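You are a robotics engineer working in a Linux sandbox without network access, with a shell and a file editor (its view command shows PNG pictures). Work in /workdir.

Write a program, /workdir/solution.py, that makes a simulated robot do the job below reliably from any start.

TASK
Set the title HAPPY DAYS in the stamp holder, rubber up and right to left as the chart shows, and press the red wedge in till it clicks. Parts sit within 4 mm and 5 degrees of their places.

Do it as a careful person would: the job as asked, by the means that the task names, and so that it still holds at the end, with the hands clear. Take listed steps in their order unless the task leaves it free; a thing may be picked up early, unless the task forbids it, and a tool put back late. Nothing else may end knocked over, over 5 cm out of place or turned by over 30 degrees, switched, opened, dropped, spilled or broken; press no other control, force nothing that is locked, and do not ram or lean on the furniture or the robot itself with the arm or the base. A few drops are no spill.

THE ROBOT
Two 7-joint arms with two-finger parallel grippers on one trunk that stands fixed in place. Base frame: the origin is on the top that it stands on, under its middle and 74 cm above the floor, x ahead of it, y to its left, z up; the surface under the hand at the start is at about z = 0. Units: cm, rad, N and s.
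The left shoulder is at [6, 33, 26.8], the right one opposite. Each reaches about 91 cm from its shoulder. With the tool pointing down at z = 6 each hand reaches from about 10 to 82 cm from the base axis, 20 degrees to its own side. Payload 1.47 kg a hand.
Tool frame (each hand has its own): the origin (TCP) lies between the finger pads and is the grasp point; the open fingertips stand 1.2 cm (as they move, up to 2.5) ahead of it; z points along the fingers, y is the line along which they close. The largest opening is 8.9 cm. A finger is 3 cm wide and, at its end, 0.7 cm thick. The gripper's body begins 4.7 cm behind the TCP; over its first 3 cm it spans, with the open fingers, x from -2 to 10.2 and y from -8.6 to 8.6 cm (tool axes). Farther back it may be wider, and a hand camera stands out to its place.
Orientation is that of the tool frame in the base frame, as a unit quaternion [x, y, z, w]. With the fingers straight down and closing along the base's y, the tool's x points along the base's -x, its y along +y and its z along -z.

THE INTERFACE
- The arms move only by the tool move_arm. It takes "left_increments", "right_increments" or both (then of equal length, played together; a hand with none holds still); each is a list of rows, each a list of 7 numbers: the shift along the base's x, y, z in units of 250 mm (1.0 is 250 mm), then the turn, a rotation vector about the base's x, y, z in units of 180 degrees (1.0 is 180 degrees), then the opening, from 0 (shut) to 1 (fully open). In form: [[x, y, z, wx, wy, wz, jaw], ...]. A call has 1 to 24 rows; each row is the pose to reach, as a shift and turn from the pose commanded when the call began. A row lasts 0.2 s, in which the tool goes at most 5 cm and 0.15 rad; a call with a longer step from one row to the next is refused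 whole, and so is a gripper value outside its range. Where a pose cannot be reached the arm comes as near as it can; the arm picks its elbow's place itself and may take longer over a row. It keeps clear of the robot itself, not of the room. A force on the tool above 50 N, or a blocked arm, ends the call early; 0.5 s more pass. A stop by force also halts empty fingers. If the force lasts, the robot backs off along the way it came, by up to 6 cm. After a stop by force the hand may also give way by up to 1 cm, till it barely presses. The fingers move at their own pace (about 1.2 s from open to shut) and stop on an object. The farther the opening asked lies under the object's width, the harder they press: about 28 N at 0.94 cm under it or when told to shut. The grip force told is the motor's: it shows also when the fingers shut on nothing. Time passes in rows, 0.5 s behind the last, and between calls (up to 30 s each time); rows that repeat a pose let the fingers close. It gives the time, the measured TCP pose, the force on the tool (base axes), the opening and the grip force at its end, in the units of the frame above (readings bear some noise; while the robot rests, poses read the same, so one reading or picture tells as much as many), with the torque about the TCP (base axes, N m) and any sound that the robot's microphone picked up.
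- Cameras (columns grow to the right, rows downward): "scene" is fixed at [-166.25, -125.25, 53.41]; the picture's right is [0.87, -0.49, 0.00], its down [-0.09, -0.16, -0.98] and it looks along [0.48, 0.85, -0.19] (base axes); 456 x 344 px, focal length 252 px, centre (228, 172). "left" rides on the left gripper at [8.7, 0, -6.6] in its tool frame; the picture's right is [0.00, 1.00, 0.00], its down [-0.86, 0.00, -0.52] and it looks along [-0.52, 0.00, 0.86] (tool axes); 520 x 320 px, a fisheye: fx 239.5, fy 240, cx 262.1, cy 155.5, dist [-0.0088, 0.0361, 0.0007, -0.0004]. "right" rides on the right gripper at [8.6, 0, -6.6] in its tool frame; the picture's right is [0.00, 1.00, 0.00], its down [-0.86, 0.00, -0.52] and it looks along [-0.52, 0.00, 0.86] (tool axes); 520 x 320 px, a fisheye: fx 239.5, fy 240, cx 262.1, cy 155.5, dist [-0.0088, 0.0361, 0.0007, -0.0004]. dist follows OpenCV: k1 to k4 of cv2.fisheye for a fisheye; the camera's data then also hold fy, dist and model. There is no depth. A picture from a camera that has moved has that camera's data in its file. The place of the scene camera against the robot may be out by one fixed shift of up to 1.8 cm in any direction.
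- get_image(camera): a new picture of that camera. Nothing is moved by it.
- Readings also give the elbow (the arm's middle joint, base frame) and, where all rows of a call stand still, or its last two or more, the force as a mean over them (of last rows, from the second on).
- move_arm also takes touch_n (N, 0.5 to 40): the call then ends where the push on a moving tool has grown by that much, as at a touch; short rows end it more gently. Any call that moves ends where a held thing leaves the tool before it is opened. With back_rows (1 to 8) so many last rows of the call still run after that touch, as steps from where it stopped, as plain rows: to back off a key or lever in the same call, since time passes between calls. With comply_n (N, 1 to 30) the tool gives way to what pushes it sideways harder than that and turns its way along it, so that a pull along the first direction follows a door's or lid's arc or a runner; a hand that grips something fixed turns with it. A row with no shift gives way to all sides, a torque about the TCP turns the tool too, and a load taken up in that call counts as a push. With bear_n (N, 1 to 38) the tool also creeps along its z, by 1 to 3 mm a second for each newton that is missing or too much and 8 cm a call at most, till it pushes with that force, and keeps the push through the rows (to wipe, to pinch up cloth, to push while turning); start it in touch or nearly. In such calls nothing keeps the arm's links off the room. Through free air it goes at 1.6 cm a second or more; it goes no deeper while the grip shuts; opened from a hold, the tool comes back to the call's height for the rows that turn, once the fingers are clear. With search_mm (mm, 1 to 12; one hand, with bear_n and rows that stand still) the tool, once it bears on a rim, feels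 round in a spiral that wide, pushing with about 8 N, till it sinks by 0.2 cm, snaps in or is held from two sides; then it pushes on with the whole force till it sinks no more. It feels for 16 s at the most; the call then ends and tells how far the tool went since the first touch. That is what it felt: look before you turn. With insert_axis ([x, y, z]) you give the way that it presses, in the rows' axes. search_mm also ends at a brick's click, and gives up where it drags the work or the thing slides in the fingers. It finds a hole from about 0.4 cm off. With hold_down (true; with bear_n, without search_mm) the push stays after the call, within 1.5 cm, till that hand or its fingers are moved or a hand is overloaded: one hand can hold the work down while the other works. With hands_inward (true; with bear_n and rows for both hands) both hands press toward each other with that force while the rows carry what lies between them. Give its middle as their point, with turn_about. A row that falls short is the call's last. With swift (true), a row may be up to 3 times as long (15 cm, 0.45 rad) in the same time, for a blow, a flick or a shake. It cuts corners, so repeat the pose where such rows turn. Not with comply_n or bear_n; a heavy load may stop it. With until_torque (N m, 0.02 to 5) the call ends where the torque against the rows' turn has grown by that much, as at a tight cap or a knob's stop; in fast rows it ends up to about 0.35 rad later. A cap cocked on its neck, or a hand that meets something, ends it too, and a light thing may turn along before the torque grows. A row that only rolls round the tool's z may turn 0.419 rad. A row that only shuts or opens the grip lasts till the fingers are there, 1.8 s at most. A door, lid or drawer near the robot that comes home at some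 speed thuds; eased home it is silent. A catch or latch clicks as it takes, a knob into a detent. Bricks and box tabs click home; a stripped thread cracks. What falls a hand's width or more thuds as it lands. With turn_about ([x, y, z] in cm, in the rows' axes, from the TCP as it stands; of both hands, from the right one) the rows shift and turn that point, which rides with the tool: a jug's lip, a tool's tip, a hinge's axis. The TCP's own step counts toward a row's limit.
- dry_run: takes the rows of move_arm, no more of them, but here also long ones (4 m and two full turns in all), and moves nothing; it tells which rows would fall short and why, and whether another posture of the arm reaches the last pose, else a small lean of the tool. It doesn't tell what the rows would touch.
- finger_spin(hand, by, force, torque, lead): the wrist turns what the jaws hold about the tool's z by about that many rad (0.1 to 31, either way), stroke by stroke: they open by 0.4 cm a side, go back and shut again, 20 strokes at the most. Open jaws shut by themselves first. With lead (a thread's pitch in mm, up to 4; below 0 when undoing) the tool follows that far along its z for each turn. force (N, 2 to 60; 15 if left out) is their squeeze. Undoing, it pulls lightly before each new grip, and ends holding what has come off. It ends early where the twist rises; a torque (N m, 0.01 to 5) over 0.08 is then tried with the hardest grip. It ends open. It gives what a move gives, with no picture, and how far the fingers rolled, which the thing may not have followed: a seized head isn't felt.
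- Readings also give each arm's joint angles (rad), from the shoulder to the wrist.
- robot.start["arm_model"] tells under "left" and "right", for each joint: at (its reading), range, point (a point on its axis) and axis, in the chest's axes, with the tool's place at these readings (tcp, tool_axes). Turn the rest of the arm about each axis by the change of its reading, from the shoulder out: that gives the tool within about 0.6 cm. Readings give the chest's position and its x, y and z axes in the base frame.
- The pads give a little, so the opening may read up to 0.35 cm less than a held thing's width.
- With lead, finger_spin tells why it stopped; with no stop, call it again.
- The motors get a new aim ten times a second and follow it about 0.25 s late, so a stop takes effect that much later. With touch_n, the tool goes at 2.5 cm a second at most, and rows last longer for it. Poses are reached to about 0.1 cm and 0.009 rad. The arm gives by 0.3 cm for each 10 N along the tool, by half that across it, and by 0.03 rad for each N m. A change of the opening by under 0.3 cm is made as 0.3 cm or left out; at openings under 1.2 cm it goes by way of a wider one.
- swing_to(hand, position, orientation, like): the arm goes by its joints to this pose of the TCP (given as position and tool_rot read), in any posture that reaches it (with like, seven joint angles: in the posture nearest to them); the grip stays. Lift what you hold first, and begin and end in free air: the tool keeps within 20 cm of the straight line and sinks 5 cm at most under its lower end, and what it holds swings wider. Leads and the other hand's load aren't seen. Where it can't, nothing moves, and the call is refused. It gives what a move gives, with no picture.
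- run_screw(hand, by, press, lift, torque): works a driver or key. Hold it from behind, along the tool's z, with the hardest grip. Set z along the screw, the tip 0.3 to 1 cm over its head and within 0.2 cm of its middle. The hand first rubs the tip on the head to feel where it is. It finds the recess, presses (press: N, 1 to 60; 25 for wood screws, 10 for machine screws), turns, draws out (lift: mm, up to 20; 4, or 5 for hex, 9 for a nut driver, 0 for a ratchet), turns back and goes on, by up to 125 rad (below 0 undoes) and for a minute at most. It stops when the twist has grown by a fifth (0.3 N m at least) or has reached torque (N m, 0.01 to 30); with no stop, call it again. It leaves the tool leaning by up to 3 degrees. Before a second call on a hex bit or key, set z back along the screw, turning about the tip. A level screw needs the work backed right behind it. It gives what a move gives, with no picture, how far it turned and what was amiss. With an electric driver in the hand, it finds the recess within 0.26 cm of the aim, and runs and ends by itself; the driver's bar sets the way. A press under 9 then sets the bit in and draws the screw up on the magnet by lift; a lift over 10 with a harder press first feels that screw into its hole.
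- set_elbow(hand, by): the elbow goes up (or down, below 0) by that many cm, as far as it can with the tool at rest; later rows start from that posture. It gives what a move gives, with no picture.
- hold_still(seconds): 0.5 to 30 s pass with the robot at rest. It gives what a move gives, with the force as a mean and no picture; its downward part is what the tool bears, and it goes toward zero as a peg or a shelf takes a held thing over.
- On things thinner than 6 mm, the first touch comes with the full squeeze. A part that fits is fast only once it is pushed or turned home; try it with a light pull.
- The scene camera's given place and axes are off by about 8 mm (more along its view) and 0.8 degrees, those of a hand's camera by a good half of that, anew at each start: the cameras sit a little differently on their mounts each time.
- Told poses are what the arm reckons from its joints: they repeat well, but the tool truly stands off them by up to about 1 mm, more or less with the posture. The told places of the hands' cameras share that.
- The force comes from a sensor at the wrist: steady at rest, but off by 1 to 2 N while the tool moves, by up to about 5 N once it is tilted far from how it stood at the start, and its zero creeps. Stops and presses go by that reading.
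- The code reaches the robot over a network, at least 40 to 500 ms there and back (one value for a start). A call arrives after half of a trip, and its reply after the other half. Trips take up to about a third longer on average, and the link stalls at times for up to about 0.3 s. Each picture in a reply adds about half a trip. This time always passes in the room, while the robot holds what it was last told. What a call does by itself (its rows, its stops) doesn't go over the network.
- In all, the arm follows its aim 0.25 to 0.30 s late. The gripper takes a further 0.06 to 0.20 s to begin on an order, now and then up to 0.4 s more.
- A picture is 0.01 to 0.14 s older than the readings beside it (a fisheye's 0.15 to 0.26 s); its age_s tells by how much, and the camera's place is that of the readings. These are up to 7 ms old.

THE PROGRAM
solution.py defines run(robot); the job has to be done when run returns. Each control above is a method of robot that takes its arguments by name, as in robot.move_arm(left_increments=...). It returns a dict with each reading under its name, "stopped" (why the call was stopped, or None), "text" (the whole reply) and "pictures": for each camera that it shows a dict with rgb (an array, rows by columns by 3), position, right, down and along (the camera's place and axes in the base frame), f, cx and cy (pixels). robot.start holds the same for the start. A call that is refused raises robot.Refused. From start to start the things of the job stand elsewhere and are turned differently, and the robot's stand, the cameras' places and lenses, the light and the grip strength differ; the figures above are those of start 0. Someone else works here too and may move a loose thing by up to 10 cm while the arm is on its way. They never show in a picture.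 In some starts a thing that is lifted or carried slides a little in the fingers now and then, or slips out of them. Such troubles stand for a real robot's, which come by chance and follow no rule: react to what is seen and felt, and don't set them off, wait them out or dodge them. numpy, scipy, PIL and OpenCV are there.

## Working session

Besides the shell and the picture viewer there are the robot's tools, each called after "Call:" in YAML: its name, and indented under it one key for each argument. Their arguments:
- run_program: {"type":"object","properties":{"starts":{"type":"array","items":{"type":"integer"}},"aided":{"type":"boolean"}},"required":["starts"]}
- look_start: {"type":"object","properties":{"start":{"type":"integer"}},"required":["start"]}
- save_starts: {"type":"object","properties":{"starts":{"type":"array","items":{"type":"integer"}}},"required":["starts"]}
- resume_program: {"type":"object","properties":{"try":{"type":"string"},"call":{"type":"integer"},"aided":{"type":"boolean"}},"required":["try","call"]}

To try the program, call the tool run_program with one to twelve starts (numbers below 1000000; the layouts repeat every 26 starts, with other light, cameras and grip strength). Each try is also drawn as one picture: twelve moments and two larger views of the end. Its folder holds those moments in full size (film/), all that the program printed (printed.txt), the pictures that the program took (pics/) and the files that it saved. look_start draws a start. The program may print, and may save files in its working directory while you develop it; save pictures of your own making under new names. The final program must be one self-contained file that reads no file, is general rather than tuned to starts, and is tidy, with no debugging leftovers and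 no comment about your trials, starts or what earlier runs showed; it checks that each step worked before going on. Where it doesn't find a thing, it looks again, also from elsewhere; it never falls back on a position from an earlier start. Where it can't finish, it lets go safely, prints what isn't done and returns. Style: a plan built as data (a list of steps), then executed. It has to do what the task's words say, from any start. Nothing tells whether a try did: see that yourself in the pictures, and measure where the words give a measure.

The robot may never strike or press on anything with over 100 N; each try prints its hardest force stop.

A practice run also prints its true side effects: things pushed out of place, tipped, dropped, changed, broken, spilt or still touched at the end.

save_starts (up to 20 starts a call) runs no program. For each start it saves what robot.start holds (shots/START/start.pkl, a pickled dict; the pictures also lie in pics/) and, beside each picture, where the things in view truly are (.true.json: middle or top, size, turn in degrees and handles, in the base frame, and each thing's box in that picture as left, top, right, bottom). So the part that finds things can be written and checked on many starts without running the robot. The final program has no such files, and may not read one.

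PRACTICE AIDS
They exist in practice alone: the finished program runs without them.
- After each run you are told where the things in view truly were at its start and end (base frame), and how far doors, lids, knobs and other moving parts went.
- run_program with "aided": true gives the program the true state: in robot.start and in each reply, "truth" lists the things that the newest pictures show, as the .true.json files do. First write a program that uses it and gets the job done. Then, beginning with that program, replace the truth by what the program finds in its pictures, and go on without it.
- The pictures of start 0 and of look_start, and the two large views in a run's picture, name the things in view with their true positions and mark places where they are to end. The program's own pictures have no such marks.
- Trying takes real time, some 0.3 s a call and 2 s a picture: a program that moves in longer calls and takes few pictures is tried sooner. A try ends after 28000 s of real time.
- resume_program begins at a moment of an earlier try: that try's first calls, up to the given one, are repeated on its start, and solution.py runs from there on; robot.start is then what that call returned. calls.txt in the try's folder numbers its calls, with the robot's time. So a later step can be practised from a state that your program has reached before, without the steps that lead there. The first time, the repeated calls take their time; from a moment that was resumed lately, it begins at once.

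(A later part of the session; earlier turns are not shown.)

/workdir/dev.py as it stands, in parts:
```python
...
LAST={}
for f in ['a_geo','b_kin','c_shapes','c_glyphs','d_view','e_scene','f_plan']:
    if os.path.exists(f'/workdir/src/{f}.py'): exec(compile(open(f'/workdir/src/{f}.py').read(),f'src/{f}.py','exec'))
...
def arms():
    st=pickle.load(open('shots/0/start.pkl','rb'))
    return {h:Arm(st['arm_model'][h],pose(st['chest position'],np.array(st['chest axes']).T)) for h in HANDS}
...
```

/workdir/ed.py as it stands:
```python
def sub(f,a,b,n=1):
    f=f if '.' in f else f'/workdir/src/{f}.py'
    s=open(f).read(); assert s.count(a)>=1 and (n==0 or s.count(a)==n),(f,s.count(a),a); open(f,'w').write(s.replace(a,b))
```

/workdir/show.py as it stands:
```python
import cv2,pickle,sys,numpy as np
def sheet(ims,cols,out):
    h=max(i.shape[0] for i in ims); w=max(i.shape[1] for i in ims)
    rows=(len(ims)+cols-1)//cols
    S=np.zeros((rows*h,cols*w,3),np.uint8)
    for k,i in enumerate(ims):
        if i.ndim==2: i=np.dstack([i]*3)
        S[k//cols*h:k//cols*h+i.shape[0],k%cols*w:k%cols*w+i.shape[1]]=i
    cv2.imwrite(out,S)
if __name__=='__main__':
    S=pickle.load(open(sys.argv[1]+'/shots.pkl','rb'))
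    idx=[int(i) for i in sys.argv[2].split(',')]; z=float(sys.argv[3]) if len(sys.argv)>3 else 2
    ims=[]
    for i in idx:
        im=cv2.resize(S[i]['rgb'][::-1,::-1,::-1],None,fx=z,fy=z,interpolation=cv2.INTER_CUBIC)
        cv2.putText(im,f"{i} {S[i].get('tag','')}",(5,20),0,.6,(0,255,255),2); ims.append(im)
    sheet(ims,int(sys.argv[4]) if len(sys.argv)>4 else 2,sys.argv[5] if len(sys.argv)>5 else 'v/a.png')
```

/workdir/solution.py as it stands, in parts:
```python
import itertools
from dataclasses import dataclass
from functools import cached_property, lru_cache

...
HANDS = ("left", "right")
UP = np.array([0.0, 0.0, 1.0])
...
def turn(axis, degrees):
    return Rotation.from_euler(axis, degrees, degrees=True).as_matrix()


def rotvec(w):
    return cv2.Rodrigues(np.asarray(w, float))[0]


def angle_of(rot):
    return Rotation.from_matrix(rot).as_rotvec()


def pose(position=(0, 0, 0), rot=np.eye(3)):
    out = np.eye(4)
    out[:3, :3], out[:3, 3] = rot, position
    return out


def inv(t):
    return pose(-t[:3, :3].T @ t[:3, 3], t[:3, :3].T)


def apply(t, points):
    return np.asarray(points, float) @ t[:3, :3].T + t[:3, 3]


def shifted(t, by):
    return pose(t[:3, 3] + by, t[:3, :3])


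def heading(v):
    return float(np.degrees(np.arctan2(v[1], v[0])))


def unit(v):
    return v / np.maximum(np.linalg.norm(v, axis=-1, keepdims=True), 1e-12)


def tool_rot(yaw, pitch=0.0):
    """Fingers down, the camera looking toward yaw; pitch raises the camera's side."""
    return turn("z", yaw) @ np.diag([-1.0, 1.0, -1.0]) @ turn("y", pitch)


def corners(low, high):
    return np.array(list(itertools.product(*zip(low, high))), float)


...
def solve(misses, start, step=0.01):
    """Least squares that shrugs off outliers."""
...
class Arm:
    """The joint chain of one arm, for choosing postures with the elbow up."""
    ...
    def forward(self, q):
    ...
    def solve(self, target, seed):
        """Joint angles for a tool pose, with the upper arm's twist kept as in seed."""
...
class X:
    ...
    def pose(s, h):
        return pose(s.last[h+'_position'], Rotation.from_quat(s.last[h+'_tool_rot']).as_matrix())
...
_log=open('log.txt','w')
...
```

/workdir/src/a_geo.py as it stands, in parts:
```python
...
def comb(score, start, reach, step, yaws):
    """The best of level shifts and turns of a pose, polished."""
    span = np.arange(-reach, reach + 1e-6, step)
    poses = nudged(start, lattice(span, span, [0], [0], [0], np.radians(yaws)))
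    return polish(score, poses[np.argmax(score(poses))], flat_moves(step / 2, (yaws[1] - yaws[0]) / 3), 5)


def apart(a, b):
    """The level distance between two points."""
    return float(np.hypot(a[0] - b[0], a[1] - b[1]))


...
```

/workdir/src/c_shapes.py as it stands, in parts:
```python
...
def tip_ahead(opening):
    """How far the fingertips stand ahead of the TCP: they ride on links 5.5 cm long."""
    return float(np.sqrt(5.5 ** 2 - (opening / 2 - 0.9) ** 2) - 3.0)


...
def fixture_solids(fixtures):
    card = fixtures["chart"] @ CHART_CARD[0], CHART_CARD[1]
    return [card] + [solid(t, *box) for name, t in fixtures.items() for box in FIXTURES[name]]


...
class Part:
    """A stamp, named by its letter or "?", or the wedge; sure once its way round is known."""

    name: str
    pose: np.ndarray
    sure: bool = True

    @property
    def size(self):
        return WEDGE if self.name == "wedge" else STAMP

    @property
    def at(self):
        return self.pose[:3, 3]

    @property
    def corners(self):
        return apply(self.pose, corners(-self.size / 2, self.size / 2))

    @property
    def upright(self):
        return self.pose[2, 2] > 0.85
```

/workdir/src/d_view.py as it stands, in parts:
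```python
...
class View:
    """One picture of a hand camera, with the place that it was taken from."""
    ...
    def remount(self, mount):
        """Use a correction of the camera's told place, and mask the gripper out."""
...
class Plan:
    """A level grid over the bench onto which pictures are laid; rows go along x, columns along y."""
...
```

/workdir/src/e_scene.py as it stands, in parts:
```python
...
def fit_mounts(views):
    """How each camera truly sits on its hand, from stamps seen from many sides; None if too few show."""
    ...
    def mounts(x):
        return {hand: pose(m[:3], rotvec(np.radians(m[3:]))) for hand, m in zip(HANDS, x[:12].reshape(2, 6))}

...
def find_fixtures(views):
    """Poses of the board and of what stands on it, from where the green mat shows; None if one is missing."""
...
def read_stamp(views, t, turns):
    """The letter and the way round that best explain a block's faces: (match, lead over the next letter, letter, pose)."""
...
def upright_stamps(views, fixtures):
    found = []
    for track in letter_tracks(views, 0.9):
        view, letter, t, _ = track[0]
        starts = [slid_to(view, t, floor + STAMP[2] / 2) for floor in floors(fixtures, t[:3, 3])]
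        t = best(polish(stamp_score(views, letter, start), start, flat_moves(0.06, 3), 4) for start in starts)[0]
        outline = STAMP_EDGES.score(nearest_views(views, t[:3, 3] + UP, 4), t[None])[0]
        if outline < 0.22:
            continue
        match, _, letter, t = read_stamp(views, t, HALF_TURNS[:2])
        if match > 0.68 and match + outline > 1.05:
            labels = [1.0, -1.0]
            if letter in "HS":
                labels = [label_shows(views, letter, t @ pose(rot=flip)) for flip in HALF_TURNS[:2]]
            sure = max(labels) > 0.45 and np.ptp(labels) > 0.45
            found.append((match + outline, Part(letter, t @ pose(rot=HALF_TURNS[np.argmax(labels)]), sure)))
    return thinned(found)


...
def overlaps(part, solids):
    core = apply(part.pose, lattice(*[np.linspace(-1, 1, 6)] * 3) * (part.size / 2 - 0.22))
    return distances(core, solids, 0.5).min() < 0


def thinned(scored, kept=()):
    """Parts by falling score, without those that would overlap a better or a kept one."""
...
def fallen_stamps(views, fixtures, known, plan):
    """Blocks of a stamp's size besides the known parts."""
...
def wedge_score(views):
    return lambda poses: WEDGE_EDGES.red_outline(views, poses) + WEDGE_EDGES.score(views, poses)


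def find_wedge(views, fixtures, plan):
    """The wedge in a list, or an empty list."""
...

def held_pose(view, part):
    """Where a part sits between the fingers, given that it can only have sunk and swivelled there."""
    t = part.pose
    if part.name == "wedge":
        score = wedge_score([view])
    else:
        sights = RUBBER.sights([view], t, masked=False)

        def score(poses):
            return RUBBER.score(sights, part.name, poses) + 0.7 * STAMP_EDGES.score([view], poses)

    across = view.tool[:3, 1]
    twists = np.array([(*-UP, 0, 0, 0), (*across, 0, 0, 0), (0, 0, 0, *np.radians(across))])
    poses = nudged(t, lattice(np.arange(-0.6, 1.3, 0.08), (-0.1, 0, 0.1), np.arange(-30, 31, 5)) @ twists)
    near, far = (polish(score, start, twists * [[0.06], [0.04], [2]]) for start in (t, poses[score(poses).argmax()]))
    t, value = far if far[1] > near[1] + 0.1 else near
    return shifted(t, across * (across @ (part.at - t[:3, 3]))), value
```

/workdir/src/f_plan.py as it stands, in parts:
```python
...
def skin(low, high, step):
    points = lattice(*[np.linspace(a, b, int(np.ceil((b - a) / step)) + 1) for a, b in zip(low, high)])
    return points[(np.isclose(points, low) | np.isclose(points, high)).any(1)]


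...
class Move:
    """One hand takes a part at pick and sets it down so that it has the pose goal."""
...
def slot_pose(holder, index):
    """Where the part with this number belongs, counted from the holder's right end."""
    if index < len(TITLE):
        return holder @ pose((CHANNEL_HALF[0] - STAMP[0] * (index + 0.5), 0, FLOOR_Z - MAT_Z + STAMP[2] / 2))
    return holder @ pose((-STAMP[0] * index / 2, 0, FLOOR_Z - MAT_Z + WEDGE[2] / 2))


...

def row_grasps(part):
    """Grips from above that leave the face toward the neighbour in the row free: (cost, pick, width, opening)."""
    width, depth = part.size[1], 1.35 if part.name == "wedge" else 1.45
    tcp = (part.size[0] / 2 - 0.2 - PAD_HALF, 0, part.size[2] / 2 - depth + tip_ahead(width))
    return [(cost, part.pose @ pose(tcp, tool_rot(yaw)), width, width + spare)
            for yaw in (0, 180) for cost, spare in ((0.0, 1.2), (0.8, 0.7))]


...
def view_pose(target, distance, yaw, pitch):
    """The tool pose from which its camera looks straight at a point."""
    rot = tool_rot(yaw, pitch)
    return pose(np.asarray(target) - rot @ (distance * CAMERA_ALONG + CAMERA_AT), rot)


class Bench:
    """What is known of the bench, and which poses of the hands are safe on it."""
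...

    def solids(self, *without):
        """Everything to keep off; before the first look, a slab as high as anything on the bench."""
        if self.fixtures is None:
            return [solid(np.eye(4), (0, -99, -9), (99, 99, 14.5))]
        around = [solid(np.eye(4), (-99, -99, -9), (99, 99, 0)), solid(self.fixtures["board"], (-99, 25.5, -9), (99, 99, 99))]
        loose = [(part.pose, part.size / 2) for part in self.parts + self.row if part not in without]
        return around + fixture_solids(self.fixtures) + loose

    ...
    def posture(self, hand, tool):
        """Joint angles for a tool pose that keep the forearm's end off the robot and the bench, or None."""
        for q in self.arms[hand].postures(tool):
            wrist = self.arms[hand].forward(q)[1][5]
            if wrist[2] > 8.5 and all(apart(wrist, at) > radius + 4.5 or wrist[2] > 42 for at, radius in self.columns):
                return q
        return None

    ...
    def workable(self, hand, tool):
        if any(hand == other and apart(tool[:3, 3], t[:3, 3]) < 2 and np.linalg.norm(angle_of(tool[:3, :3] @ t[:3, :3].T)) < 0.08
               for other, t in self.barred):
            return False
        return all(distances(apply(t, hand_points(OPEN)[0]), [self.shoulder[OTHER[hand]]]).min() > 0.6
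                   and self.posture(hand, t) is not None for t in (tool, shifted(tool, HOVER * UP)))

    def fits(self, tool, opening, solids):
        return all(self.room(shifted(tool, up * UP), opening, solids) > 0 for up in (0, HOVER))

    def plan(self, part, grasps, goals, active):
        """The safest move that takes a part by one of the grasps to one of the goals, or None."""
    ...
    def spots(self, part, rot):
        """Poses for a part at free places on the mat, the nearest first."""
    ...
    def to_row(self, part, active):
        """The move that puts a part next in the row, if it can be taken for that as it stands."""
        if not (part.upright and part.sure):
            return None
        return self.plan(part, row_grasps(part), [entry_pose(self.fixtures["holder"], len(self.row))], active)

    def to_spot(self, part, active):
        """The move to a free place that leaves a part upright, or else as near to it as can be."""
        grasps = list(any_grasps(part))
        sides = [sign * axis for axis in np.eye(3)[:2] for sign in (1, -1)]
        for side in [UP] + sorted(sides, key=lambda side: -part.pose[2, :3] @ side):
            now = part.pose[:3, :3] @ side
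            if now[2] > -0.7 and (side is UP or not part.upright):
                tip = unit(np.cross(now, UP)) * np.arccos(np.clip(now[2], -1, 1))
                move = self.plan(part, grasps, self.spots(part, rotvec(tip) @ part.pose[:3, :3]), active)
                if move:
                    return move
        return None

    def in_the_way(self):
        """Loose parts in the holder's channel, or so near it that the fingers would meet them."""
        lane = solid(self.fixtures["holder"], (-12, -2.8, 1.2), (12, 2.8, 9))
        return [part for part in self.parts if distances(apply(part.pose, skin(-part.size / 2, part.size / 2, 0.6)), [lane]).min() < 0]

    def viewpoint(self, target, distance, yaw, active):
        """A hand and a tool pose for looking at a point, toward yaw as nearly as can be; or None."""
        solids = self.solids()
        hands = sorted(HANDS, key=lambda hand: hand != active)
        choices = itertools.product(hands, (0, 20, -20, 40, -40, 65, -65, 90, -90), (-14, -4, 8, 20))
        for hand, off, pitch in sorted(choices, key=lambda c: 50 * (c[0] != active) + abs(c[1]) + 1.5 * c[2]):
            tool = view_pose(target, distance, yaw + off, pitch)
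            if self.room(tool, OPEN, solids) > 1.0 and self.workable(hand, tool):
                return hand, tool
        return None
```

```bash
cd /workdir && cat > src/g_rig.py <<'E'


# --------------------------------------------------------------- the robot

class Setback(Exception):
    """Something didn't go as planned; the step is taken up again."""


class Unfinished(Exception):
    """A step can't be done."""


def raised(t, height):
    return shifted(t, max(0.0, height - t[2, 3]) * UP)


class Rig:
    """The robot's controls; one hand works while the other is parked."""

    def __init__(self, robot):
        self.robot, self.reading, self.sounds = robot, robot.start, []
        chest = pose(robot.start["chest position"], np.array(robot.start["chest axes"]).T)
        self.arms = {hand: Arm(robot.start["arm_model"][hand], chest) for hand in HANDS}
        self.bench = Bench(self.arms)
        self.jaw = {hand: min(1.0, self.width(hand) / OPEN) for hand in HANDS}
        self.mounts, self.active, self.load = {}, None, None

    def tool(self, hand=None):
        hand = hand or self.active
        return pose(self.reading[f"{hand}_position"], Rotation.from_quat(self.reading[f"{hand}_tool_rot"]).as_matrix())

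    def width(self, hand=None):
        return self.reading[f"{hand or self.active}_width"]

    def take(self, reply):
        self.reading = {**self.reading, **reply}
        self.sounds += [str(reply["heard"])] if reply.get("heard") else []
        trace(self, reply)  #DEV
        return reply["stopped"]

    def rows(self, target, step):
        here = self.tool()
        shift, spin = target[:3, 3] - here[:3, 3], angle_of(target[:3, :3] @ here[:3, :3].T)
        count = int(np.clip(np.ceil(max(np.linalg.norm(shift) / step, np.linalg.norm(spin) / 0.12)), 1, 23))
        return [[float(v) for v in (*(shift * k / count / 25), *(spin * k / count / np.pi), self.jaw[self.active])]
                for k in [*range(1, count + 1), count]]

    def glide(self, target, step=2.5, **guards):
        """Go straight to a pose by steps of so many cm; gives why the move was stopped, if it was."""
        return self.take(self.robot.move_arm(**{f"{self.active}_increments": self.rows(target, step)}, **guards))

    def rise(self, cm):
        return self.glide(shifted(self.tool(), cm * UP), 1.5)

    def in_reach(self, target):
        reply = self.robot.dry_run(**{f"{self.active}_increments": self.rows(target, 5.0)})
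        if "fall short" in reply["text"]: log("dry", reply["text"][:400])  #DEV
        return "fall short" not in reply["text"]

    def set_jaws(self, opening):
        self.jaw[self.active] = min(1.0, opening / OPEN)
        self.take(self.robot.move_arm(**{f"{self.active}_increments": [[0, 0, 0, 0, 0, 0, self.jaw[self.active]]]}))

    def look(self):
        reply = self.robot.get_image(camera=self.active)
        view = View(reply["pictures"][self.active], self.active, self.tool(), self.width(), self.mounts.get(self.active))
        keep(self, view, reply)  #DEV
        if self.bench.fixtures:
            view.screens = fixture_solids(self.bench.fixtures)[:1]
        return view

    def use(self, hand):
        """Make a hand the working one, with the other swung away from the bench."""
        if hand != self.active:
            idle = self.active = OTHER[hand]
            away = turn("z", PARKED[idle]) @ (42, 0, 0)
            self.travel(pose(self.arms[idle].shoulder + away, tool_rot(PARKED[idle] + 180)))
            self.active = hand

    def travel(self, target):
        """Swing to a pose by the lowest way that is clear of everything known."""
        for height, roundabout in itertools.product((0, 13, 17, 21, 26, 32), (False, True)):
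            way = self.way_to(target, height, roundabout)
            if way is None:
                continue
            try:
                stopped = self.tool()[2, 3] < height - 0.2 and self.glide(raised(self.tool(), height))
                for t, q in way:
                    stopped = stopped or self.take(self.robot.swing_to(
                        hand=self.active, position=t[:3, 3].tolist(), like=q.tolist(),
                        orientation=Rotation.from_matrix(t[:3, :3]).as_quat().tolist()))
            except self.robot.Refused:
                log("refused", height, roundabout, sys.exc_info()[1])  #DEV
                continue
            if not stopped and np.linalg.norm(self.tool()[:3, 3] - target[:3, 3]) > 0.3:
                stopped = self.glide(target)
            if stopped or np.linalg.norm(self.tool()[:3, 3] - target[:3, 3]) > 0.5:
                raise Setback("the arm was stopped on its way")
            return
        self.bench.barred.append((self.active, target))
        raise Setback("no clear way for the arm")

    def way_to(self, target, height, roundabout):
        """Stops (pose, joint angles) of a clear way at a height, straight or wide of the bases; or None."""
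        arm, bench = self.arms[self.active], self.bench
        stops = [raised(self.tool(), height), raised(target, height)]
        if roundabout:
            stops[1:1] = [bench.in_the_open(t) for t in stops]
        postures = [np.array(self.reading[f"{self.active}_joint angles"])]
        postures = [arm.solve(stops[0], postures[0])] + [bench.posture(self.active, t) for t in stops[1:]]
        if any(q is None for q in postures):
            return None
        solids = bench.solids() + [bench.shoulder[OTHER[self.active]]]
        load = () if self.load is None else apply(self.load.pose, skin(-self.load.size / 2, self.load.size / 2, 0.9))

        def room(t):
            return bench.room(t, self.width(), solids, load)

        least, way = min(0.9, room(stops[0]) - 0.15, room(stops[-1]) - 0.15), []
        for a, b, stop in zip(postures, postures[1:], stops[1:]):
            if any(room(arm.forward(q)[0]) < least for q in np.linspace(a, b, 40)):
                return None
            legs = int(np.ceil(np.abs((b - a) / (1.2, 1.0, 1.2, 1.2, 1.5, 1.5, 7)).max()))
            way += [(arm.forward(q)[0], q) for q in np.linspace(a, b, legs + 1)[1:-1]] + [(stop, b)]
        return way
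E
cat > src/h_job.py <<'E'


# ----------------------------------------------------------------- the job

# Where the left hand looks for an overview (x, y, distance, yaw, pitch); the right hand mirrors it.
OVERVIEWS = (
    ((31, 33, 31, -50, 20), (29, 14, 29, -90, 5), (26, 24, 31, 180, 10),
     (29, 38, 29, 85, 5), (31, 24, 31, 15, 20), (28, 4, 30, 0, 25)),
    ((40, 32, 31, -70, 5), (22, 6, 30, -130, 0), (18, 22, 31, 150, 0),
     (32, 46, 31, 60, 10), (38, 18, 31, -20, 15), (24, 2, 30, 170, 15)),
)
TRIES = 14


class Job:
    """The steps of the plan; each one checks its outcome and goes on until that is right."""

    def __init__(self, robot):
        self.rig = Rig(robot)
        self.bench = self.rig.bench
        self.overviews = itertools.cycle(OVERVIEWS)

    # -- looking

    def survey(self):
        """Look over the whole bench, and again from elsewhere if something is missing."""
        views = []
        for _ in OVERVIEWS:
            views += self.overview(next(self.overviews))
            if self.read_bench(views):
                return
        if self.bench.fixtures is None:
            raise Unfinished("the board with the holder was not found")

    def overview(self, looks):
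        rig, views = self.rig, []
        for hand in sorted(HANDS, key=lambda hand: hand != rig.active):
            rig.use(hand)
            rig.set_jaws(OPEN)
            side = 1 if hand == "left" else -1
            for x, y, distance, yaw, pitch in looks:
                with contextlib.suppress(Setback):
                    rig.travel(view_pose((x, side * y, 2), distance, side * yaw, pitch))
                    views.append(rig.look())
        return views

    def read_bench(self, views):
        """Find everything in the views; tells whether all that is still needed was found."""
        rig, bench = self.rig, self.bench
        if bench.fixtures is None:
            rig.mounts = fit_mounts(views) or {}
            for view in views:
                view.remount(rig.mounts.get(view.hand))
            bench.fixtures = find_fixtures(views) if rig.mounts else None
            if bench.fixtures is None:
                return False
        for view in views:
            view.screens = fixture_solids(bench.fixtures)[:1]
        area = Plan((2, -64), (60, 64), 0.25)
        bench.parts = self.loose(find_wedge(views, bench.fixtures, area) + upright_stamps(views, bench.fixtures))
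        missing = Counter([*TITLE, "wedge"][len(bench.row):]) - Counter(part.name for part in bench.parts)
        fallen = fallen_stamps(views, bench.fixtures, bench.parts + bench.row, area) if missing else []
        bench.parts += fallen
        log("bench", [(p.name, p.at.round(1).tolist(), int(p.sure)) for p in bench.parts], bench.fixtures["holder"][:2, 3], missing)  #DEV
        return "wedge" not in missing and len(fallen) >= sum(missing.values())

    def loose(self, parts):
        return thinned([(0, part) for part in parts], self.bench.row)

    def views_of(self, point, distance, yaws):
        views = []
        for yaw in yaws:
            found = self.bench.viewpoint(point, distance, yaw, self.rig.active)
            if found and all(np.linalg.norm(found[1] - view.tool) > 2 for view in views):
                with contextlib.suppress(Setback):
                    self.rig.use(found[0])
                    self.rig.travel(found[1])
                    if self.rig.width() < OPEN - 1:
                        self.rig.set_jaws(OPEN)
                    views.append(self.rig.look())
        return views

    def inspect(self, part):
        """Look closely at a part from the sides that show its way round, and note what stands there."""
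        bench = self.bench
        toward = heading(part.pose[:3, 1] if abs(part.pose[2, 2]) > 0.7 else part.pose[:3, 2])
        sides = (0, 180) if part.upright and part.name in OUTLINES else (0, 90, 180)
        views = self.views_of(part.at, 20, [toward + side for side in sides])
        if len(views) < 2:
            views += self.views_of(part.at, 24, [toward - 90, toward + 90])
        if len(views) >= 2:
            bench.parts.remove(part)
            self.note(views, part.at, 4.0)
        part.checked = True

    def note(self, views, centre, reach):
        """Bring the known parts around a point up to date from views of it."""
        bench, area = self.bench, Plan(centre - reach, centre + reach, 0.25)
        seen = [part for part in upright_stamps(views, bench.fixtures) if apart(part.at, centre) < reach + 9]
        seen = self.loose(find_wedge(views, bench.fixtures, area) + seen)
        if all(apart(part.at, centre) > 1.2 for part in seen):
            seen += fallen_stamps(views, bench.fixtures, seen + bench.row, area)
        for part in seen:
            part.checked = part.checked or apart(part.at, centre) < 1.2
        log("noted", [(p.name, p.at.round(2).tolist(), round(heading(p.pose[:3, 0])), round(p.pose[2, 2], 2), int(p.sure), int(p.checked)) for p in seen if apart(p.at, centre) < reach + 1], LAST.pop('read', ''), LAST.pop('wedge', ''))  #DEV
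        bench.merge(seen)

    def look_around(self, point):
        """Search near where a part was last known."""
        self.note(self.views_of((*point[:2], 2), 28, (-70, 180, 70)), point, 13.0)

    # -- setting a part

    def set_part(self, name):
        """Bring a part of this name to the next place in the row."""
        count = len(self.bench.row)
        for _ in range(TRIES):
            try:
                self.advance(name)
            except Setback as trouble:
                print(f"{name}: {trouble}")
                self.recover()
            if len(self.bench.row) > count:
                return
        raise Unfinished(f"{name} could not be set")

    def advance(self, name):
        """Do the next useful thing for a part: find it, inspect it, free it, stand it up or set it."""
        bench, active = self.bench, self.rig.active
        wanted = [part for part in bench.parts if part.name == name]
        unread = [part for part in bench.parts if part.name == "?" and name != "wedge"]
        parts = bench.in_the_way() or wanted or unread
        if not parts:
            return self.survey()
        for move in (bench.to_row(part, active) for part in parts if part.checked and part.name == name):
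            if move:
                return self.put_in_row(move)
        parts.sort(key=lambda part: not part.upright)
        to_come = [*TITLE, "wedge", "?"][len(bench.row):]
        crowding = [other for other in bench.parts if other not in parts and other.name in to_come and apart(other.at, parts[0].at) < 9]
        for part in parts + crowding:
            if not part.checked:
                return self.inspect(part)
            move = bench.to_spot(part, active)
            if move:
                return self.put_aside(move)
        return self.survey()

    def pick_up(self, move):
        """Check from just above that the part is still there, then grip and lift it."""
        rig, bench, part = self.rig, self.bench, move.part
        log("PICK", part.name, move.hand, part.at.round(2), "w", move.width, "open", round(move.opening, 1), "pitch", round(np.degrees(np.arcsin(move.pick[2, 0]))), "goal", move.goal[:3, 3].round(1))  #DEV
        rig.use(move.hand)
        if abs(rig.width() - move.opening) > 0.2:
            rig.set_jaws(move.opening)
        rig.travel(shifted(move.pick, HOVER * UP))
        view = rig.look()
        t = confirmed(view, part)
        bench.parts.remove(part)
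        bench.merge([other for other in self.loose(upright_stamps([view], bench.fixtures))
                     if apart(other.at, part.at) < 12 and (t is None or apart(other.at, part.at) > 1.5)])
        if t is None:
            self.look_around(part.at)
            raise Setback("it is no longer where it was seen")
        log("hover", (t[:3, 3] - part.at).round(2), round(np.degrees(angle_of(t[:3, :3] @ part.pose[:3, :3].T)[2]), 1), versus(part.name, t))  #DEV
        move.pick, part.pose = t @ inv(part.pose) @ move.pick, t
        bench.parts.append(part)
        if bench.room(move.pick, move.opening, bench.solids(part)) < -0.08:
            raise Setback("there is no room for the fingers")
        if not rig.in_reach(move.pick) or rig.glide(move.pick, 0.5, touch_n=4):
            bench.barred.append((move.hand, move.pick))
            part.checked = False
            raise Setback("the fingers did not get down beside it")
        rig.set_jaws(0)
        if abs(rig.width() - move.width) > 0.4:
            part.checked = False
            rig.set_jaws(move.opening)
            raise Setback("the grip missed")
        bench.parts.remove(part)
        rig.load = Part(part.name, inv(move.pick) @ part.pose, part.sure)
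        rig.rise(max(HOVER, MAT_Z + STAMP[2] + 1.0 - part.corners[:, 2].min()))
        self.check_grip(move)

    def check_grip(self, move):
        if abs(self.rig.width() - move.width) > 0.6:
            raise Setback("it slipped out of the fingers")

    def held(self):
        return Part(self.rig.load.name, self.rig.tool() @ self.rig.load.pose, self.rig.load.sure)

    def measure_load(self):
        """See how the held part sits in the fingers now."""
        part = self.held()
        t, fit = held_pose(self.rig.look(), part)
        log("held", (t[:3, 3] - part.at).round(2), round(np.degrees(angle_of(t[:3, :3] @ part.pose[:3, :3].T) @ self.rig.tool()[:3, 1]), 1), round(fit, 2), versus(part.name, part.pose))  #DEV
        moved = np.linalg.norm(t[:3, 3] - part.at) > 0.2 or np.linalg.norm(angle_of(t[:3, :3] @ part.pose[:3, :3].T)) > 0.09
        if moved and fit > 0.85:
            self.rig.load.pose = inv(self.rig.tool()) @ t

    def let_go(self, opening):
        """Open the fingers and rise; gives the part as it was left."""
        part, self.rig.load = self.held(), None
        self.rig.set_jaws(opening)
        self.rig.rise(HOVER + 0.5)
        return part

    def put_aside(self, move):
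        self.pick_up(move)
        self.set_down(move)

    def set_down(self, move):
        """Lower the held part onto its free place till it touches."""
        rig = self.rig
        rig.travel(shifted(move.place, HOVER * UP))
        self.check_grip(move)
        if rig.load.name != "?":
            self.measure_load()
        place = move.goal @ inv(rig.load.pose)
        if not (self.bench.fits(place, move.opening, self.bench.solids()) and self.bench.workable(move.hand, place)):
            place = move.place
        rig.glide(shifted(place, -0.3 * UP), 0.3, touch_n=3)
        self.check_grip(move)
        if rig.tool()[2, 3] - place[2, 3] > 1.1:
            self.bench.parts.append(Part("?", move.goal, False))
            raise Setback("something is in the way on the free place")
        part = self.let_go(move.width + 1.4)
        part.pose = move.goal
        self.bench.parts.append(part)

    def put_in_row(self, move):
        """Lower a part into the channel, slide a stamp home, let go and see that it stands in its place."""
        rig, bench = self.rig, self.bench
        slot = slot_pose(bench.fixtures["holder"], len(bench.row))
        self.pick_up(move)
        rig.travel(shifted(move.place, (STAMP[2] + 1.6) * UP))
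        self.lower_in(move)
        if move.part.name != "wedge":
            self.slide_home(move, slot)
        part = self.let_go(move.width + 1.4)
        t = confirmed(rig.look(), Part(part.name, slot))
        log("after", t is not None and apply(inv(slot), t[:3, 3]).round(2), versus(part.name, slot))  #DEV
        if t is None or not in_place(t, slot):
            bench.parts.append(part)
            raise Setback("it doesn't stand in its place")
        bench.row.append(Part(part.name, slot))

    def lower_in(self, move):
        """Go down between the rails by touch; where the part lands on something, try a little aside."""
        rig = self.rig
        for along, across in ((0, 0), (0, 0.13), (0, -0.13), (-0.2, 0), (0.15, 0), (0, 0.26), (0, -0.26)):
            self.check_grip(move)
            self.measure_load()
            place = move.goal @ pose((along, across, 0)) @ inv(rig.load.pose)
            if self.bench.room(place, move.opening, self.bench.solids()) < -0.1:
                raise Setback("it has slid too far in the fingers")
            above = raised(place, rig.tool()[2, 3])
            if np.linalg.norm(above - rig.tool()) > 0.1:
                rig.glide(above)
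            rig.glide(shifted(place, -0.4 * UP), 0.25, touch_n=5)
            self.check_grip(move)
            log("lowered", round(rig.tool()[2, 3] - place[2, 3], 2))  #DEV
            if rig.tool()[2, 3] - place[2, 3] < 0.7:
                return
            rig.glide(above, 1.5)
        raise Setback("it doesn't go in between the rails")

    def slide_home(self, move, slot):
        rig, along = self.rig, slot[:3, 0]
        rig.rise(0.1)
        for force in (3, 6):
            to_go = (slot[:3, 3] - self.held().at) @ along
            if to_go > 0.2:
                rig.glide(shifted(rig.tool(), (to_go + 0.6) * along), 0.08, touch_n=force)
        self.check_grip(move)

    def recover(self):
        """After a setback: get clear, and put down or look for what was being carried."""
        rig, bench = self.rig, self.bench
        lost = self.held() if rig.load and rig.width() < 0.8 else None
        if lost:
            rig.load = None
        if rig.tool()[2, 3] < 11.5:
            rig.glide(raised(rig.tool(), 12), 1.5)
        if lost:
            self.look_around(lost.at)
        for _ in range(3):
            if rig.load:
                part = self.held()
                move = Move(rig.active, part, rig.tool(), rig.width(), rig.width() + 1.2)
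                if rig.width() < 0.8:
                    rig.load = None
                elif bench.aim(move, bench.spots(part, squared(part.pose[:3, :3]))):
                    with contextlib.suppress(Setback):
                        self.set_down(move)
        if rig.load:
            raise Unfinished("no place was found to put the held part down")

    # -- finishing

    def check_row(self):
        """See that every part set so far stands in its place."""
        unseen = list(self.bench.row)
        for distance, yaw in ((20, 0), (18, 25), (22, -25)):
            for half in (unseen[:5], unseen[5:]):
                if half:
                    for view in self.views_of(np.mean([part.at for part in half], 0), distance, [yaw]):
                        seen = [(part, confirmed(view, part)) for part in unseen]
                        log("row", [(part.name, t is not None and apply(inv(part.pose), t[:3, 3]).round(2).tolist()[:2]) for part, t in seen])  #DEV
                        unseen = [part for part, t in seen if t is None or not in_place(t, part.pose)]
        if unseen:
            raise Unfinished("not seen in place: " + " ".join(part.name for part in unseen))

    def press_wedge(self):
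        """Press on the wedge with shut fingers, a little harder each time, till it clicks."""
        rig, bench, wedge = self.rig, self.bench, self.bench.row[-1]
        touches = [wedge.pose @ pose((-0.25, 0, WEDGE[2] / 2 + tip_ahead(0)), tool_rot(yaw)) for yaw in (90, -90)]
        for hand, touch in itertools.product(sorted(HANDS, key=lambda hand: hand != rig.active), touches):
            if bench.fits(shifted(touch, 0.6 * UP), 0, bench.solids()) and bench.workable(hand, touch):
                rig.use(hand)
                rig.travel(shifted(touch, HOVER * UP))
                rig.set_jaws(0)
                rig.glide(shifted(touch, -0.5 * UP), 0.25, touch_n=3)
                for force in (14, 18, 23):
                    rig.sounds.clear()
                    rig.glide(shifted(touch, -1.3 * UP), 0.07, touch_n=force)
                    seated = rig.tool()[2, 3] - touch[2, 3] < 0.3
                    clicked = any(word in sound for sound in rig.sounds for word in ("snap", "click"))
                    rig.rise(HOVER if clicked and seated else 0.4)
                    if clicked and seated:
                        return
                rig.rise(HOVER)
        raise Unfinished("the wedge was not heard to click")

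    def withdraw(self):
        """Leave the working hand open, empty and well above the bench."""
        rig = self.rig
        if rig.load:
            rig.glide(shifted(rig.tool(), -self.held().corners[:, 2].min() * UP), 0.5, touch_n=3)
            self.let_go(rig.width() + 1.4)
        rig.glide(raised(rig.tool(), 24))
        rig.set_jaws(OPEN)


# Each step: what it achieves, the method that does it, and that method's arguments.
PLAN = [
    ("find the holder and the parts", Job.survey, ()),
    *[(f"set {letter} as number {number}", Job.set_part, (letter,)) for number, letter in enumerate(TITLE, 1)],
    ("put the wedge in behind the row", Job.set_part, ("wedge",)),
    ("press the wedge in till it clicks", Job.press_wedge, ()),
    ("check the finished row", Job.check_row, ()),
]


def run(robot):
    job = Job(robot)
    for number, (_, step, arguments) in enumerate(PLAN):
        log("STEP", _)  #DEV
        try:
            step(job, *arguments)
        except (Unfinished, Setback, robot.Refused) as trouble:
            print(f"Stopped: {trouble}. Not done: " + "; ".join(aim for aim, _, _ in PLAN[number:]))
            break
    job.withdraw()
E
python3 - <<'E'
from ed import sub
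sub('a_geo','import itertools\n','import contextlib\nimport itertools\nfrom collections import Counter\n')
sub('a_geo','''def corners(''','''def tipped_up(rot, side):
    """A turn tipped by the least angle that makes one of its own directions point up."""
    now = rot @ side
    return rotvec(unit(np.cross(now, UP)) * np.arccos(np.clip(now[2], -1, 1))) @ rot


def squared(rot):
    axis = np.abs(rot[2]).argmax()
    return tipped_up(rot, np.eye(3)[axis] * np.sign(rot[2, axis]))


def corners(''')
sub('f_plan','''            now = part.pose[:3, :3] @ side
            if now[2] > -0.7 and (side is UP or not part.upright):
                tip = unit(np.cross(now, UP)) * np.arccos(np.clip(now[2], -1, 1))
                move = self.plan(part, grasps, self.spots(part, rotvec(tip) @ part.pose[:3, :3]), active)
''','''            if part.pose[2, :3] @ side > -0.7 and (side is UP or not part.upright):
                move = self.plan(part, grasps, self.spots(part, tipped_up(part.pose[:3, :3], side)), active)
''')
sub('f_plan','''    def solids(self''','''    def merge(self, seen):
        """Take newly seen parts in, in place of known ones that they contradict."""
        for part in seen:
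            there = [old for old in self.parts if overlaps(part, [(old.pose, old.size / 2)]) or part.name == old.name == "wedge"]
            if not any(old.checked and old.name == part.name and np.linalg.norm(old.at - part.at) < 0.4 for old in there):
                self.parts = [old for old in self.parts if old not in there] + [part]

    def solids(self''')
sub('f_plan','''    def viewpoint(''','''    def in_the_open(self, tool):
        """A tool pose drawn away from the nearest of the robot's columns."""
        at = min((at for at, _ in self.columns), key=lambda at: apart(at, tool[:3, 3]))
        return shifted(tool, np.r_[unit(tool[:2, 3] - at), 0] * max(0.0, 27 - apart(at, tool[:3, 3])))

    def viewpoint(''')
sub('f_plan','''def row_grasps(''','''def in_place(t, slot):
    return apart(t[:3, 3], slot[:3, 3]) < 0.35 and t[:3, 0] @ slot[:3, 0] > np.cos(np.radians(5))


def row_grasps(''')
sub('c_shapes','''or the wedge; sure once its way round is known."""''','''or the wedge."""''')
sub('c_shapes','''    sure: bool = True
''','''    sure: bool = True  # its way round is known
    checked: bool = False  # it has been seen well enough to be gripped
''')
sub('e_scene','Part(letter, t @ pose(rot=HALF_TURNS[np.argmax(labels)]), sure)','Part(letter, t @ pose(rot=HALF_TURNS[np.argmax(labels)]), sure, checked=sure)')
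sub('e_scene','''def held_pose''','''def confirmed(view, part):
    """The pose of a resting part if one view shows it about where it is thought to be, else None."""
    lettered = part.upright and part.name in OUTLINES
    if lettered:
        sights = RUBBER.sights([view], part.pose)
        score, least = partial(RUBBER.score, sights, part.name), 0.78
    elif part.name == "wedge":
        score, least = wedge_score([view]), 0.7
    else:
        score, least = partial(block_score, [view]), 0.25
    t, value = comb(score, part.pose, 0.45, 0.15, (-6.0, 0.0, 6.0))
    log("confirm", part.name, round(value, 2), quiet=True)  #DEV
    if value < least or lettered and read_stamp([view], t, HALF_TURNS[:2])[2] != part.name:
        return None
    return t


def held_pose''')
sub('a_geo','cached_property, lru_cache','cached_property, lru_cache, partial')
sub('dev.py',"'f_plan']","'f_plan','g_rig','h_job']")
sub('dev.py',"LAST={}\n","LAST={}\ndef log(*a,quiet=False):\n    if not quiet: print(*a)\n")
E
cat > src/z_dev.py <<'E'


import pickle, sys, time, builtins, traceback
np.set_printoptions(precision=2, suppress=True, linewidth=200, legacy='1.25')
LAST = {}; SHOTS = []; _log = open('log.txt', 'w'); NOW = [0]
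def log(*a, quiet=False):
    _log.write(('   . ' if quiet else '') + f'[{NOW[0]:.0f}s #{len(SHOTS) - 1}] ' + ' '.join(str(x) for x in a) + '\n'); _log.flush()
def print(*a):
    builtins.print(f'[{NOW[0]:.0f}s]', *a); log('PRINT', *a)
def trace(rig, r):
    NOW[0] = r['time_s']; h = rig.active
    log(sys._getframe(2).f_code.co_name, h[0], r[h + '_position'], 'F', r[h + '_contact_force'], 'w', r[h + '_width'], (r['stopped'] or '')[:150], r.get('heard') or '', quiet=True)
def keep(rig, view, reply):
    p = dict(reply['pictures'][view.hand]); p['png'] = cv2.imencode('.png', np.asarray(p.pop('rgb'), np.uint8))[1]
    p.update(tag=sys._getframe(2).f_code.co_name, hand=view.hand, tcp=view.tool, width=view.opening, truth=reply.get('truth'), time=NOW[0],
             load=rig.load and (rig.load.name, rig.load.pose), parts=[(q.name, q.pose, q.sure, q.checked) for q in rig.bench.parts], row=[(q.name, q.pose) for q in rig.bench.row])
    SHOTS.append(p); LAST['rig'] = rig
def versus(name, t):
    c = [q for q in SHOTS[-1]['truth'] or [] if ('stamp' in q['name'][5:] or q['name'] == 'red wedge') and np.linalg.norm(t[:3, 3] - q['centre']) < 1.5]
    return [('TRUE', q['name'], (q['centre'] - t[:3, 3]).round(2).tolist(), round((q['yaw'] - heading(t[:3, 0]) + 180) % 360 - 180), q['tilt']) for q in c]
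_run = run
def run(robot):
    try: _run(robot)
    except Exception: log(traceback.format_exc()); raise
    finally:
        log('END cpu', round(time.process_time()))
        if 'rig' in LAST: pickle.dump(dict(shots=SHOTS, mounts=LAST['rig'].mounts, fixtures=LAST['rig'].bench.fixtures), open('run.pkl', 'wb'))
E
cat > build.py <<'E'
import sys
s=''.join(open(f'/workdir/src/{f}.py').read().rstrip('\n').lstrip('\n')+'\n\n\n' for f in ['a_geo','b_kin','c_shapes','c_glyphs','d_view','e_scene','f_plan','g_rig','h_job']).rstrip('\n')+'\n'
if 'final' in sys.argv: s=''.join(l for l in s.splitlines(True) if '#DEV' not in l)
else: s+=open('/workdir/src/z_dev.py').read()
compile(s,'solution.py','exec'); open('/workdir/solution.py','w').write(s); print(len(s.splitlines()),'lines')
E
python3 build.py; python3 -m pyflakes solution.py 2>&1 | head
```

```text
1750 lines
python3.13: No module named pyflakes
```

Call:
run_program:
  starts: [1,7,17]
  aided: true

```text
start 1: the program ran to its end; ended at 504 s after 295 calls; force stops 0; side effects: none; picture: runs/014_start1/film.png
truly, at the start (base frame, cm): letter h stamp middle [33.8, 24.5, 3.0], turned 134.0 degrees; letter a stamp middle [24.8, -10.2, 3.0], turned 8.0 degrees; letter p stamp middle [15.8, 22.2, 1.6], turned 116.0 degrees; letter p stamp middle [32.5, -18.5, 3.0], turned -83.0 degrees; letter y stamp middle [28.6, -30.1, 3.0], turned 141.0 degrees; star stamp middle [41.5, 24.0, 3.0], turned 77.0 degrees; letter d stamp middle [36.3, -11.9, 3.0], turned 58.0 degrees; letter a stamp middle [27.3, 24.8, 3.0], turned -18.0 degrees; letter y stamp middle [35.0, 33.3, 3.0], turned -69.0 degrees; letter s stamp middle [18.4, -16.8, 1.6], turned 161.0 degrees; red wedge middle [45.1, 27.2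, 3.0], turned -94.0 degrees; wedge stand middle [40.0, 29.5, 2.3], turned -90.0 degrees; letter b stamp middle [32.5, 19.0, 3.0], turned -86.0 degrees; stamp chart middle [48.5, 3.0, 7.8], turned -90.0 degrees; letter v stamp middle [25.5, 30.0, 3.0], turned -90.0 degrees; green project board middle [37.0, 3.0, 1.2], turned -90.0 degrees
truly, at the end (base frame, cm): letter h stamp middle [30.4, -5.9, 4.2], turned 90.0 degrees; letter a stamp middle [30.5, 6.7, 4.2], turned -90.0 degrees; letter p stamp middle [30.5, -0.5, 4.2], turned -90.0 degrees; letter p stamp middle [30.5, -2.3, 4.2], turned -90.0 degrees; letter y stamp middle [30.4, 8.5, 4.2], turned -90.0 degrees; star stamp middle [30.4, 3.1, 4.2], turned -90.0 degrees; letter d stamp middle [30.4, 4.9, 4.2], turned -90.0 degrees; letter a stamp middle [30.5, -4.1, 4.2], turned -90.0 degrees; letter y stamp middle [30.5, 1.3, 4.2], turned -90.0 degrees; letter s stamp middle [30.5, 10.3, 4.2], turned -90.0 degrees; red wedge middle [30.5, 12.1, 4.2], turned 90.0 degrees; letter b stamp middle [32.5, 19.0, 3.0], turned -86.0 degrees; stamp holder middle [30.5, 2.9, 2.7], turned -90.0 degrees; letter v stamp middle [25.5, 30.0, 3.0], turned -90.0 degrees; green project board middle [37.0, 3.0, 1.2], turned -90.0 degrees; wedge stand middle [40.0, 29.5, 2.3], turned -90.0 degrees
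[154s] P: no clear way for the arm
[402s] S: no clear way for the arm

start 7: the program ran to its end; ended at 323 s after 154 calls; force stops 0; side effects: none; picture: runs/014_start7/film.png
truly, at the start (base frame, cm): letter h stamp middle [34.1, 13.0, 3.0], turned -6.0 degrees; letter a stamp middle [24.0, -22.0, 3.0], turned 29.0 degrees; letter p stamp middle [15.8, 10.7, 0.9], turned 59.0 degrees; letter p stamp middle [32.5, -28.5, 3.0], turned -83.0 degrees; letter y stamp middle [23.7, -35.7, 3.0], turned 164.0 degrees; star stamp middle [39.9, 10.2, 3.0], turned 15.0 degrees; letter d stamp middle [36.9, -21.0, 3.0], turned 31.0 degrees; letter a stamp middle [20.8, 16.3, 3.0], turned -45.0 degrees; letter y stamp middle [33.7, 24.4, 3.0], turned -43.0 degrees; letter s stamp middle [17.9, -31.9, 1.2], turned 100.0 degrees; red wedge middle [43.7, 25.8, 3.0], turned -50.0 degrees; stamp chart middle [48.5, -7.0, 7.8], turned -90.0 degrees; letter b stamp middle [32.5, 9.0, 3.0], turned -86.0 degrees; stamp holder middle [30.5, -7.0, 2.7], turned -90.0 degrees; wedge stand middle [40.0, 19.5, 2.3], turned -90.0 degrees; letter r stamp middle [39.5, -26.0, 3.0], turned -96.0 degrees
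truly, at the end (base frame, cm): letter h stamp middle [34.4, 14.9, 3.0], turned -19.0 degrees; letter a stamp middle [24.0, -22.0, 3.0], turned 29.0 degrees; letter p stamp middle [15.8, 10.7, 0.9], turned 59.0 degrees; letter p stamp middle [32.5, -28.5, 3.0], turned -83.0 degrees; letter y stamp middle [23.7, -35.7, 3.0], turned 164.0 degrees; star stamp middle [39.9, 10.2, 3.0], turned 15.0 degrees; letter d stamp middle [36.9, -21.0, 3.0], turned 31.0 degrees; letter a stamp middle [20.8, 16.3, 3.0], turned -45.0 degrees; letter y stamp middle [33.7, 24.4, 3.0], turned -43.0 degrees; letter s stamp middle [17.9, -31.9, 1.2], turned 100.0 degrees; red wedge middle [43.7, 25.8, 3.0], turned -50.0 degrees; letter b stamp middle [32.5, 9.0, 3.0], turned -86.0 degrees; wedge stand middle [40.0, 19.5, 2.3], turned -90.0 degrees; letter v stamp middle [25.5, 20.0, 3.0], turned -90.0 degrees; stamp holder middle [30.5, -7.0, 2.7], turned -90.0 degrees; green project board middle [37.0, -7.0, 1.2], turned -90.0 degrees
truly, parts that move: door lever turns from 0 (shut) to 40 (open) degrees: -0 at the start, -0 to -0 on the way, -0 at the end
[319s] Stopped: H could not be set. Not done: set H as number 1; set A as number 2; set P as number 3; set P as number 4; set Y as number 5; set * as number 6; set D as number 7; set A as number 8; set Y as number 9; set S as number 10; put the wedge in behind the row; press the wedge in till it clicks; check the finished row

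start 17: the program ran to its end; ended at 124 s after 57 calls; force stops 0; side effects: none; picture: runs/014_start17/film.png
truly, at the start (base frame, cm): letter h stamp middle [27.5, 19.5, 3.0], turned -86.0 degrees; letter a stamp middle [12.6, -11.0, 1.6], turned -137.0 degrees; letter p stamp middle [18.8, 4.6, 3.0], turned 168.0 degrees; letter p stamp middle [27.5, -23.5, 3.0], turned -83.0 degrees; letter y stamp middle [20.3, -32.2, 3.0], turned -118.0 degrees; star stamp middle [33.2, 9.3, 3.0], turned -55.0 degrees; letter d stamp middle [29.7, -16.2, 3.0], turned 60.0 degrees; letter a stamp middle [13.0, 16.7, 1.6], turned 105.0 degrees; letter y stamp middle [28.7, 25.2, 3.0], turned 90.0 degrees; letter s stamp middle [15.8, -22.9, 3.0], turned -5.0 degrees; red wedge middle [33.7, 19.8, 2.0], turned 108.0 degrees; stamp chart middle [43.5, -2.0, 7.8], turned -90.0 degrees; wedge stand middle [35.0, 24.5, 2.3], turned -90.0 degrees; letter r stamp middle [34.5, -21.0, 3.0], turned -96.0 degrees; letter b stamp middle [27.5, 14.0, 3.0], turned -86.0 degrees; letter v stamp middle [20.5, 25.0, 3.0], turned -90.0 degrees
truly, at the end (base frame, cm): letter h stamp middle [31.4, 31.9, 3.0], turned -87.0 degrees; letter a stamp middle [12.6, -11.0, 1.6], turned -137.0 degrees; letter p stamp middle [18.8, 4.6, 3.0], turned 168.0 degrees; letter p stamp middle [27.5, -23.5, 3.0], turned -83.0 degrees; letter y stamp middle [20.3, -32.2, 3.0], turned -119.0 degrees; star stamp middle [33.2, 9.3, 3.0], turned -55.0 degrees; letter d stamp middle [29.7, -16.2, 3.0], turned 59.0 degrees; letter a stamp middle [13.0, 16.7, 1.6], turned 105.0 degrees; letter y stamp middle [28.7, 25.2, 3.0], turned 90.0 degrees; letter s stamp middle [15.8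, -22.9, 3.0], turned -5.0 degrees; red wedge middle [33.7, 19.8, 2.0], turned 112.0 degrees; wedge stand middle [35.0, 24.5, 2.3], turned -90.0 degrees; letter v stamp middle [20.5, 25.0, 3.0], turned -90.0 degrees; letter b stamp middle [27.5, 14.0, 3.0], turned -86.0 degrees; red twine middle [21.2, 46.2, 0.5]; stamp holder middle [25.5, -2.0, 2.7], turned -90.0 degrees
[118s] H: no clear way for the arm
[118s] H: no clear way for the arm
[118s] H: no clear way for the arm
[118s] H: no clear way for the arm
[118s] H: no clear way for the arm
[118s] H: no clear way for the arm
[118s] H: no clear way for the arm
[118s] H: no clear way for the arm
[118s] H: no clear way for the arm
[118s] H: no clear way for the arm
[118s] H: no clear way for the arm
[118s] Stopped: H could not be set. Not done: set H as number 1; set A as number 2; set P as number 3; set P as number 4; set Y as number 5; set * as number 6; set D as number 7; set A as number 8; set Y as number 9; set S as number 10; put the wedge in behind the row; press the wedge in till it clicks; check the finished row
```

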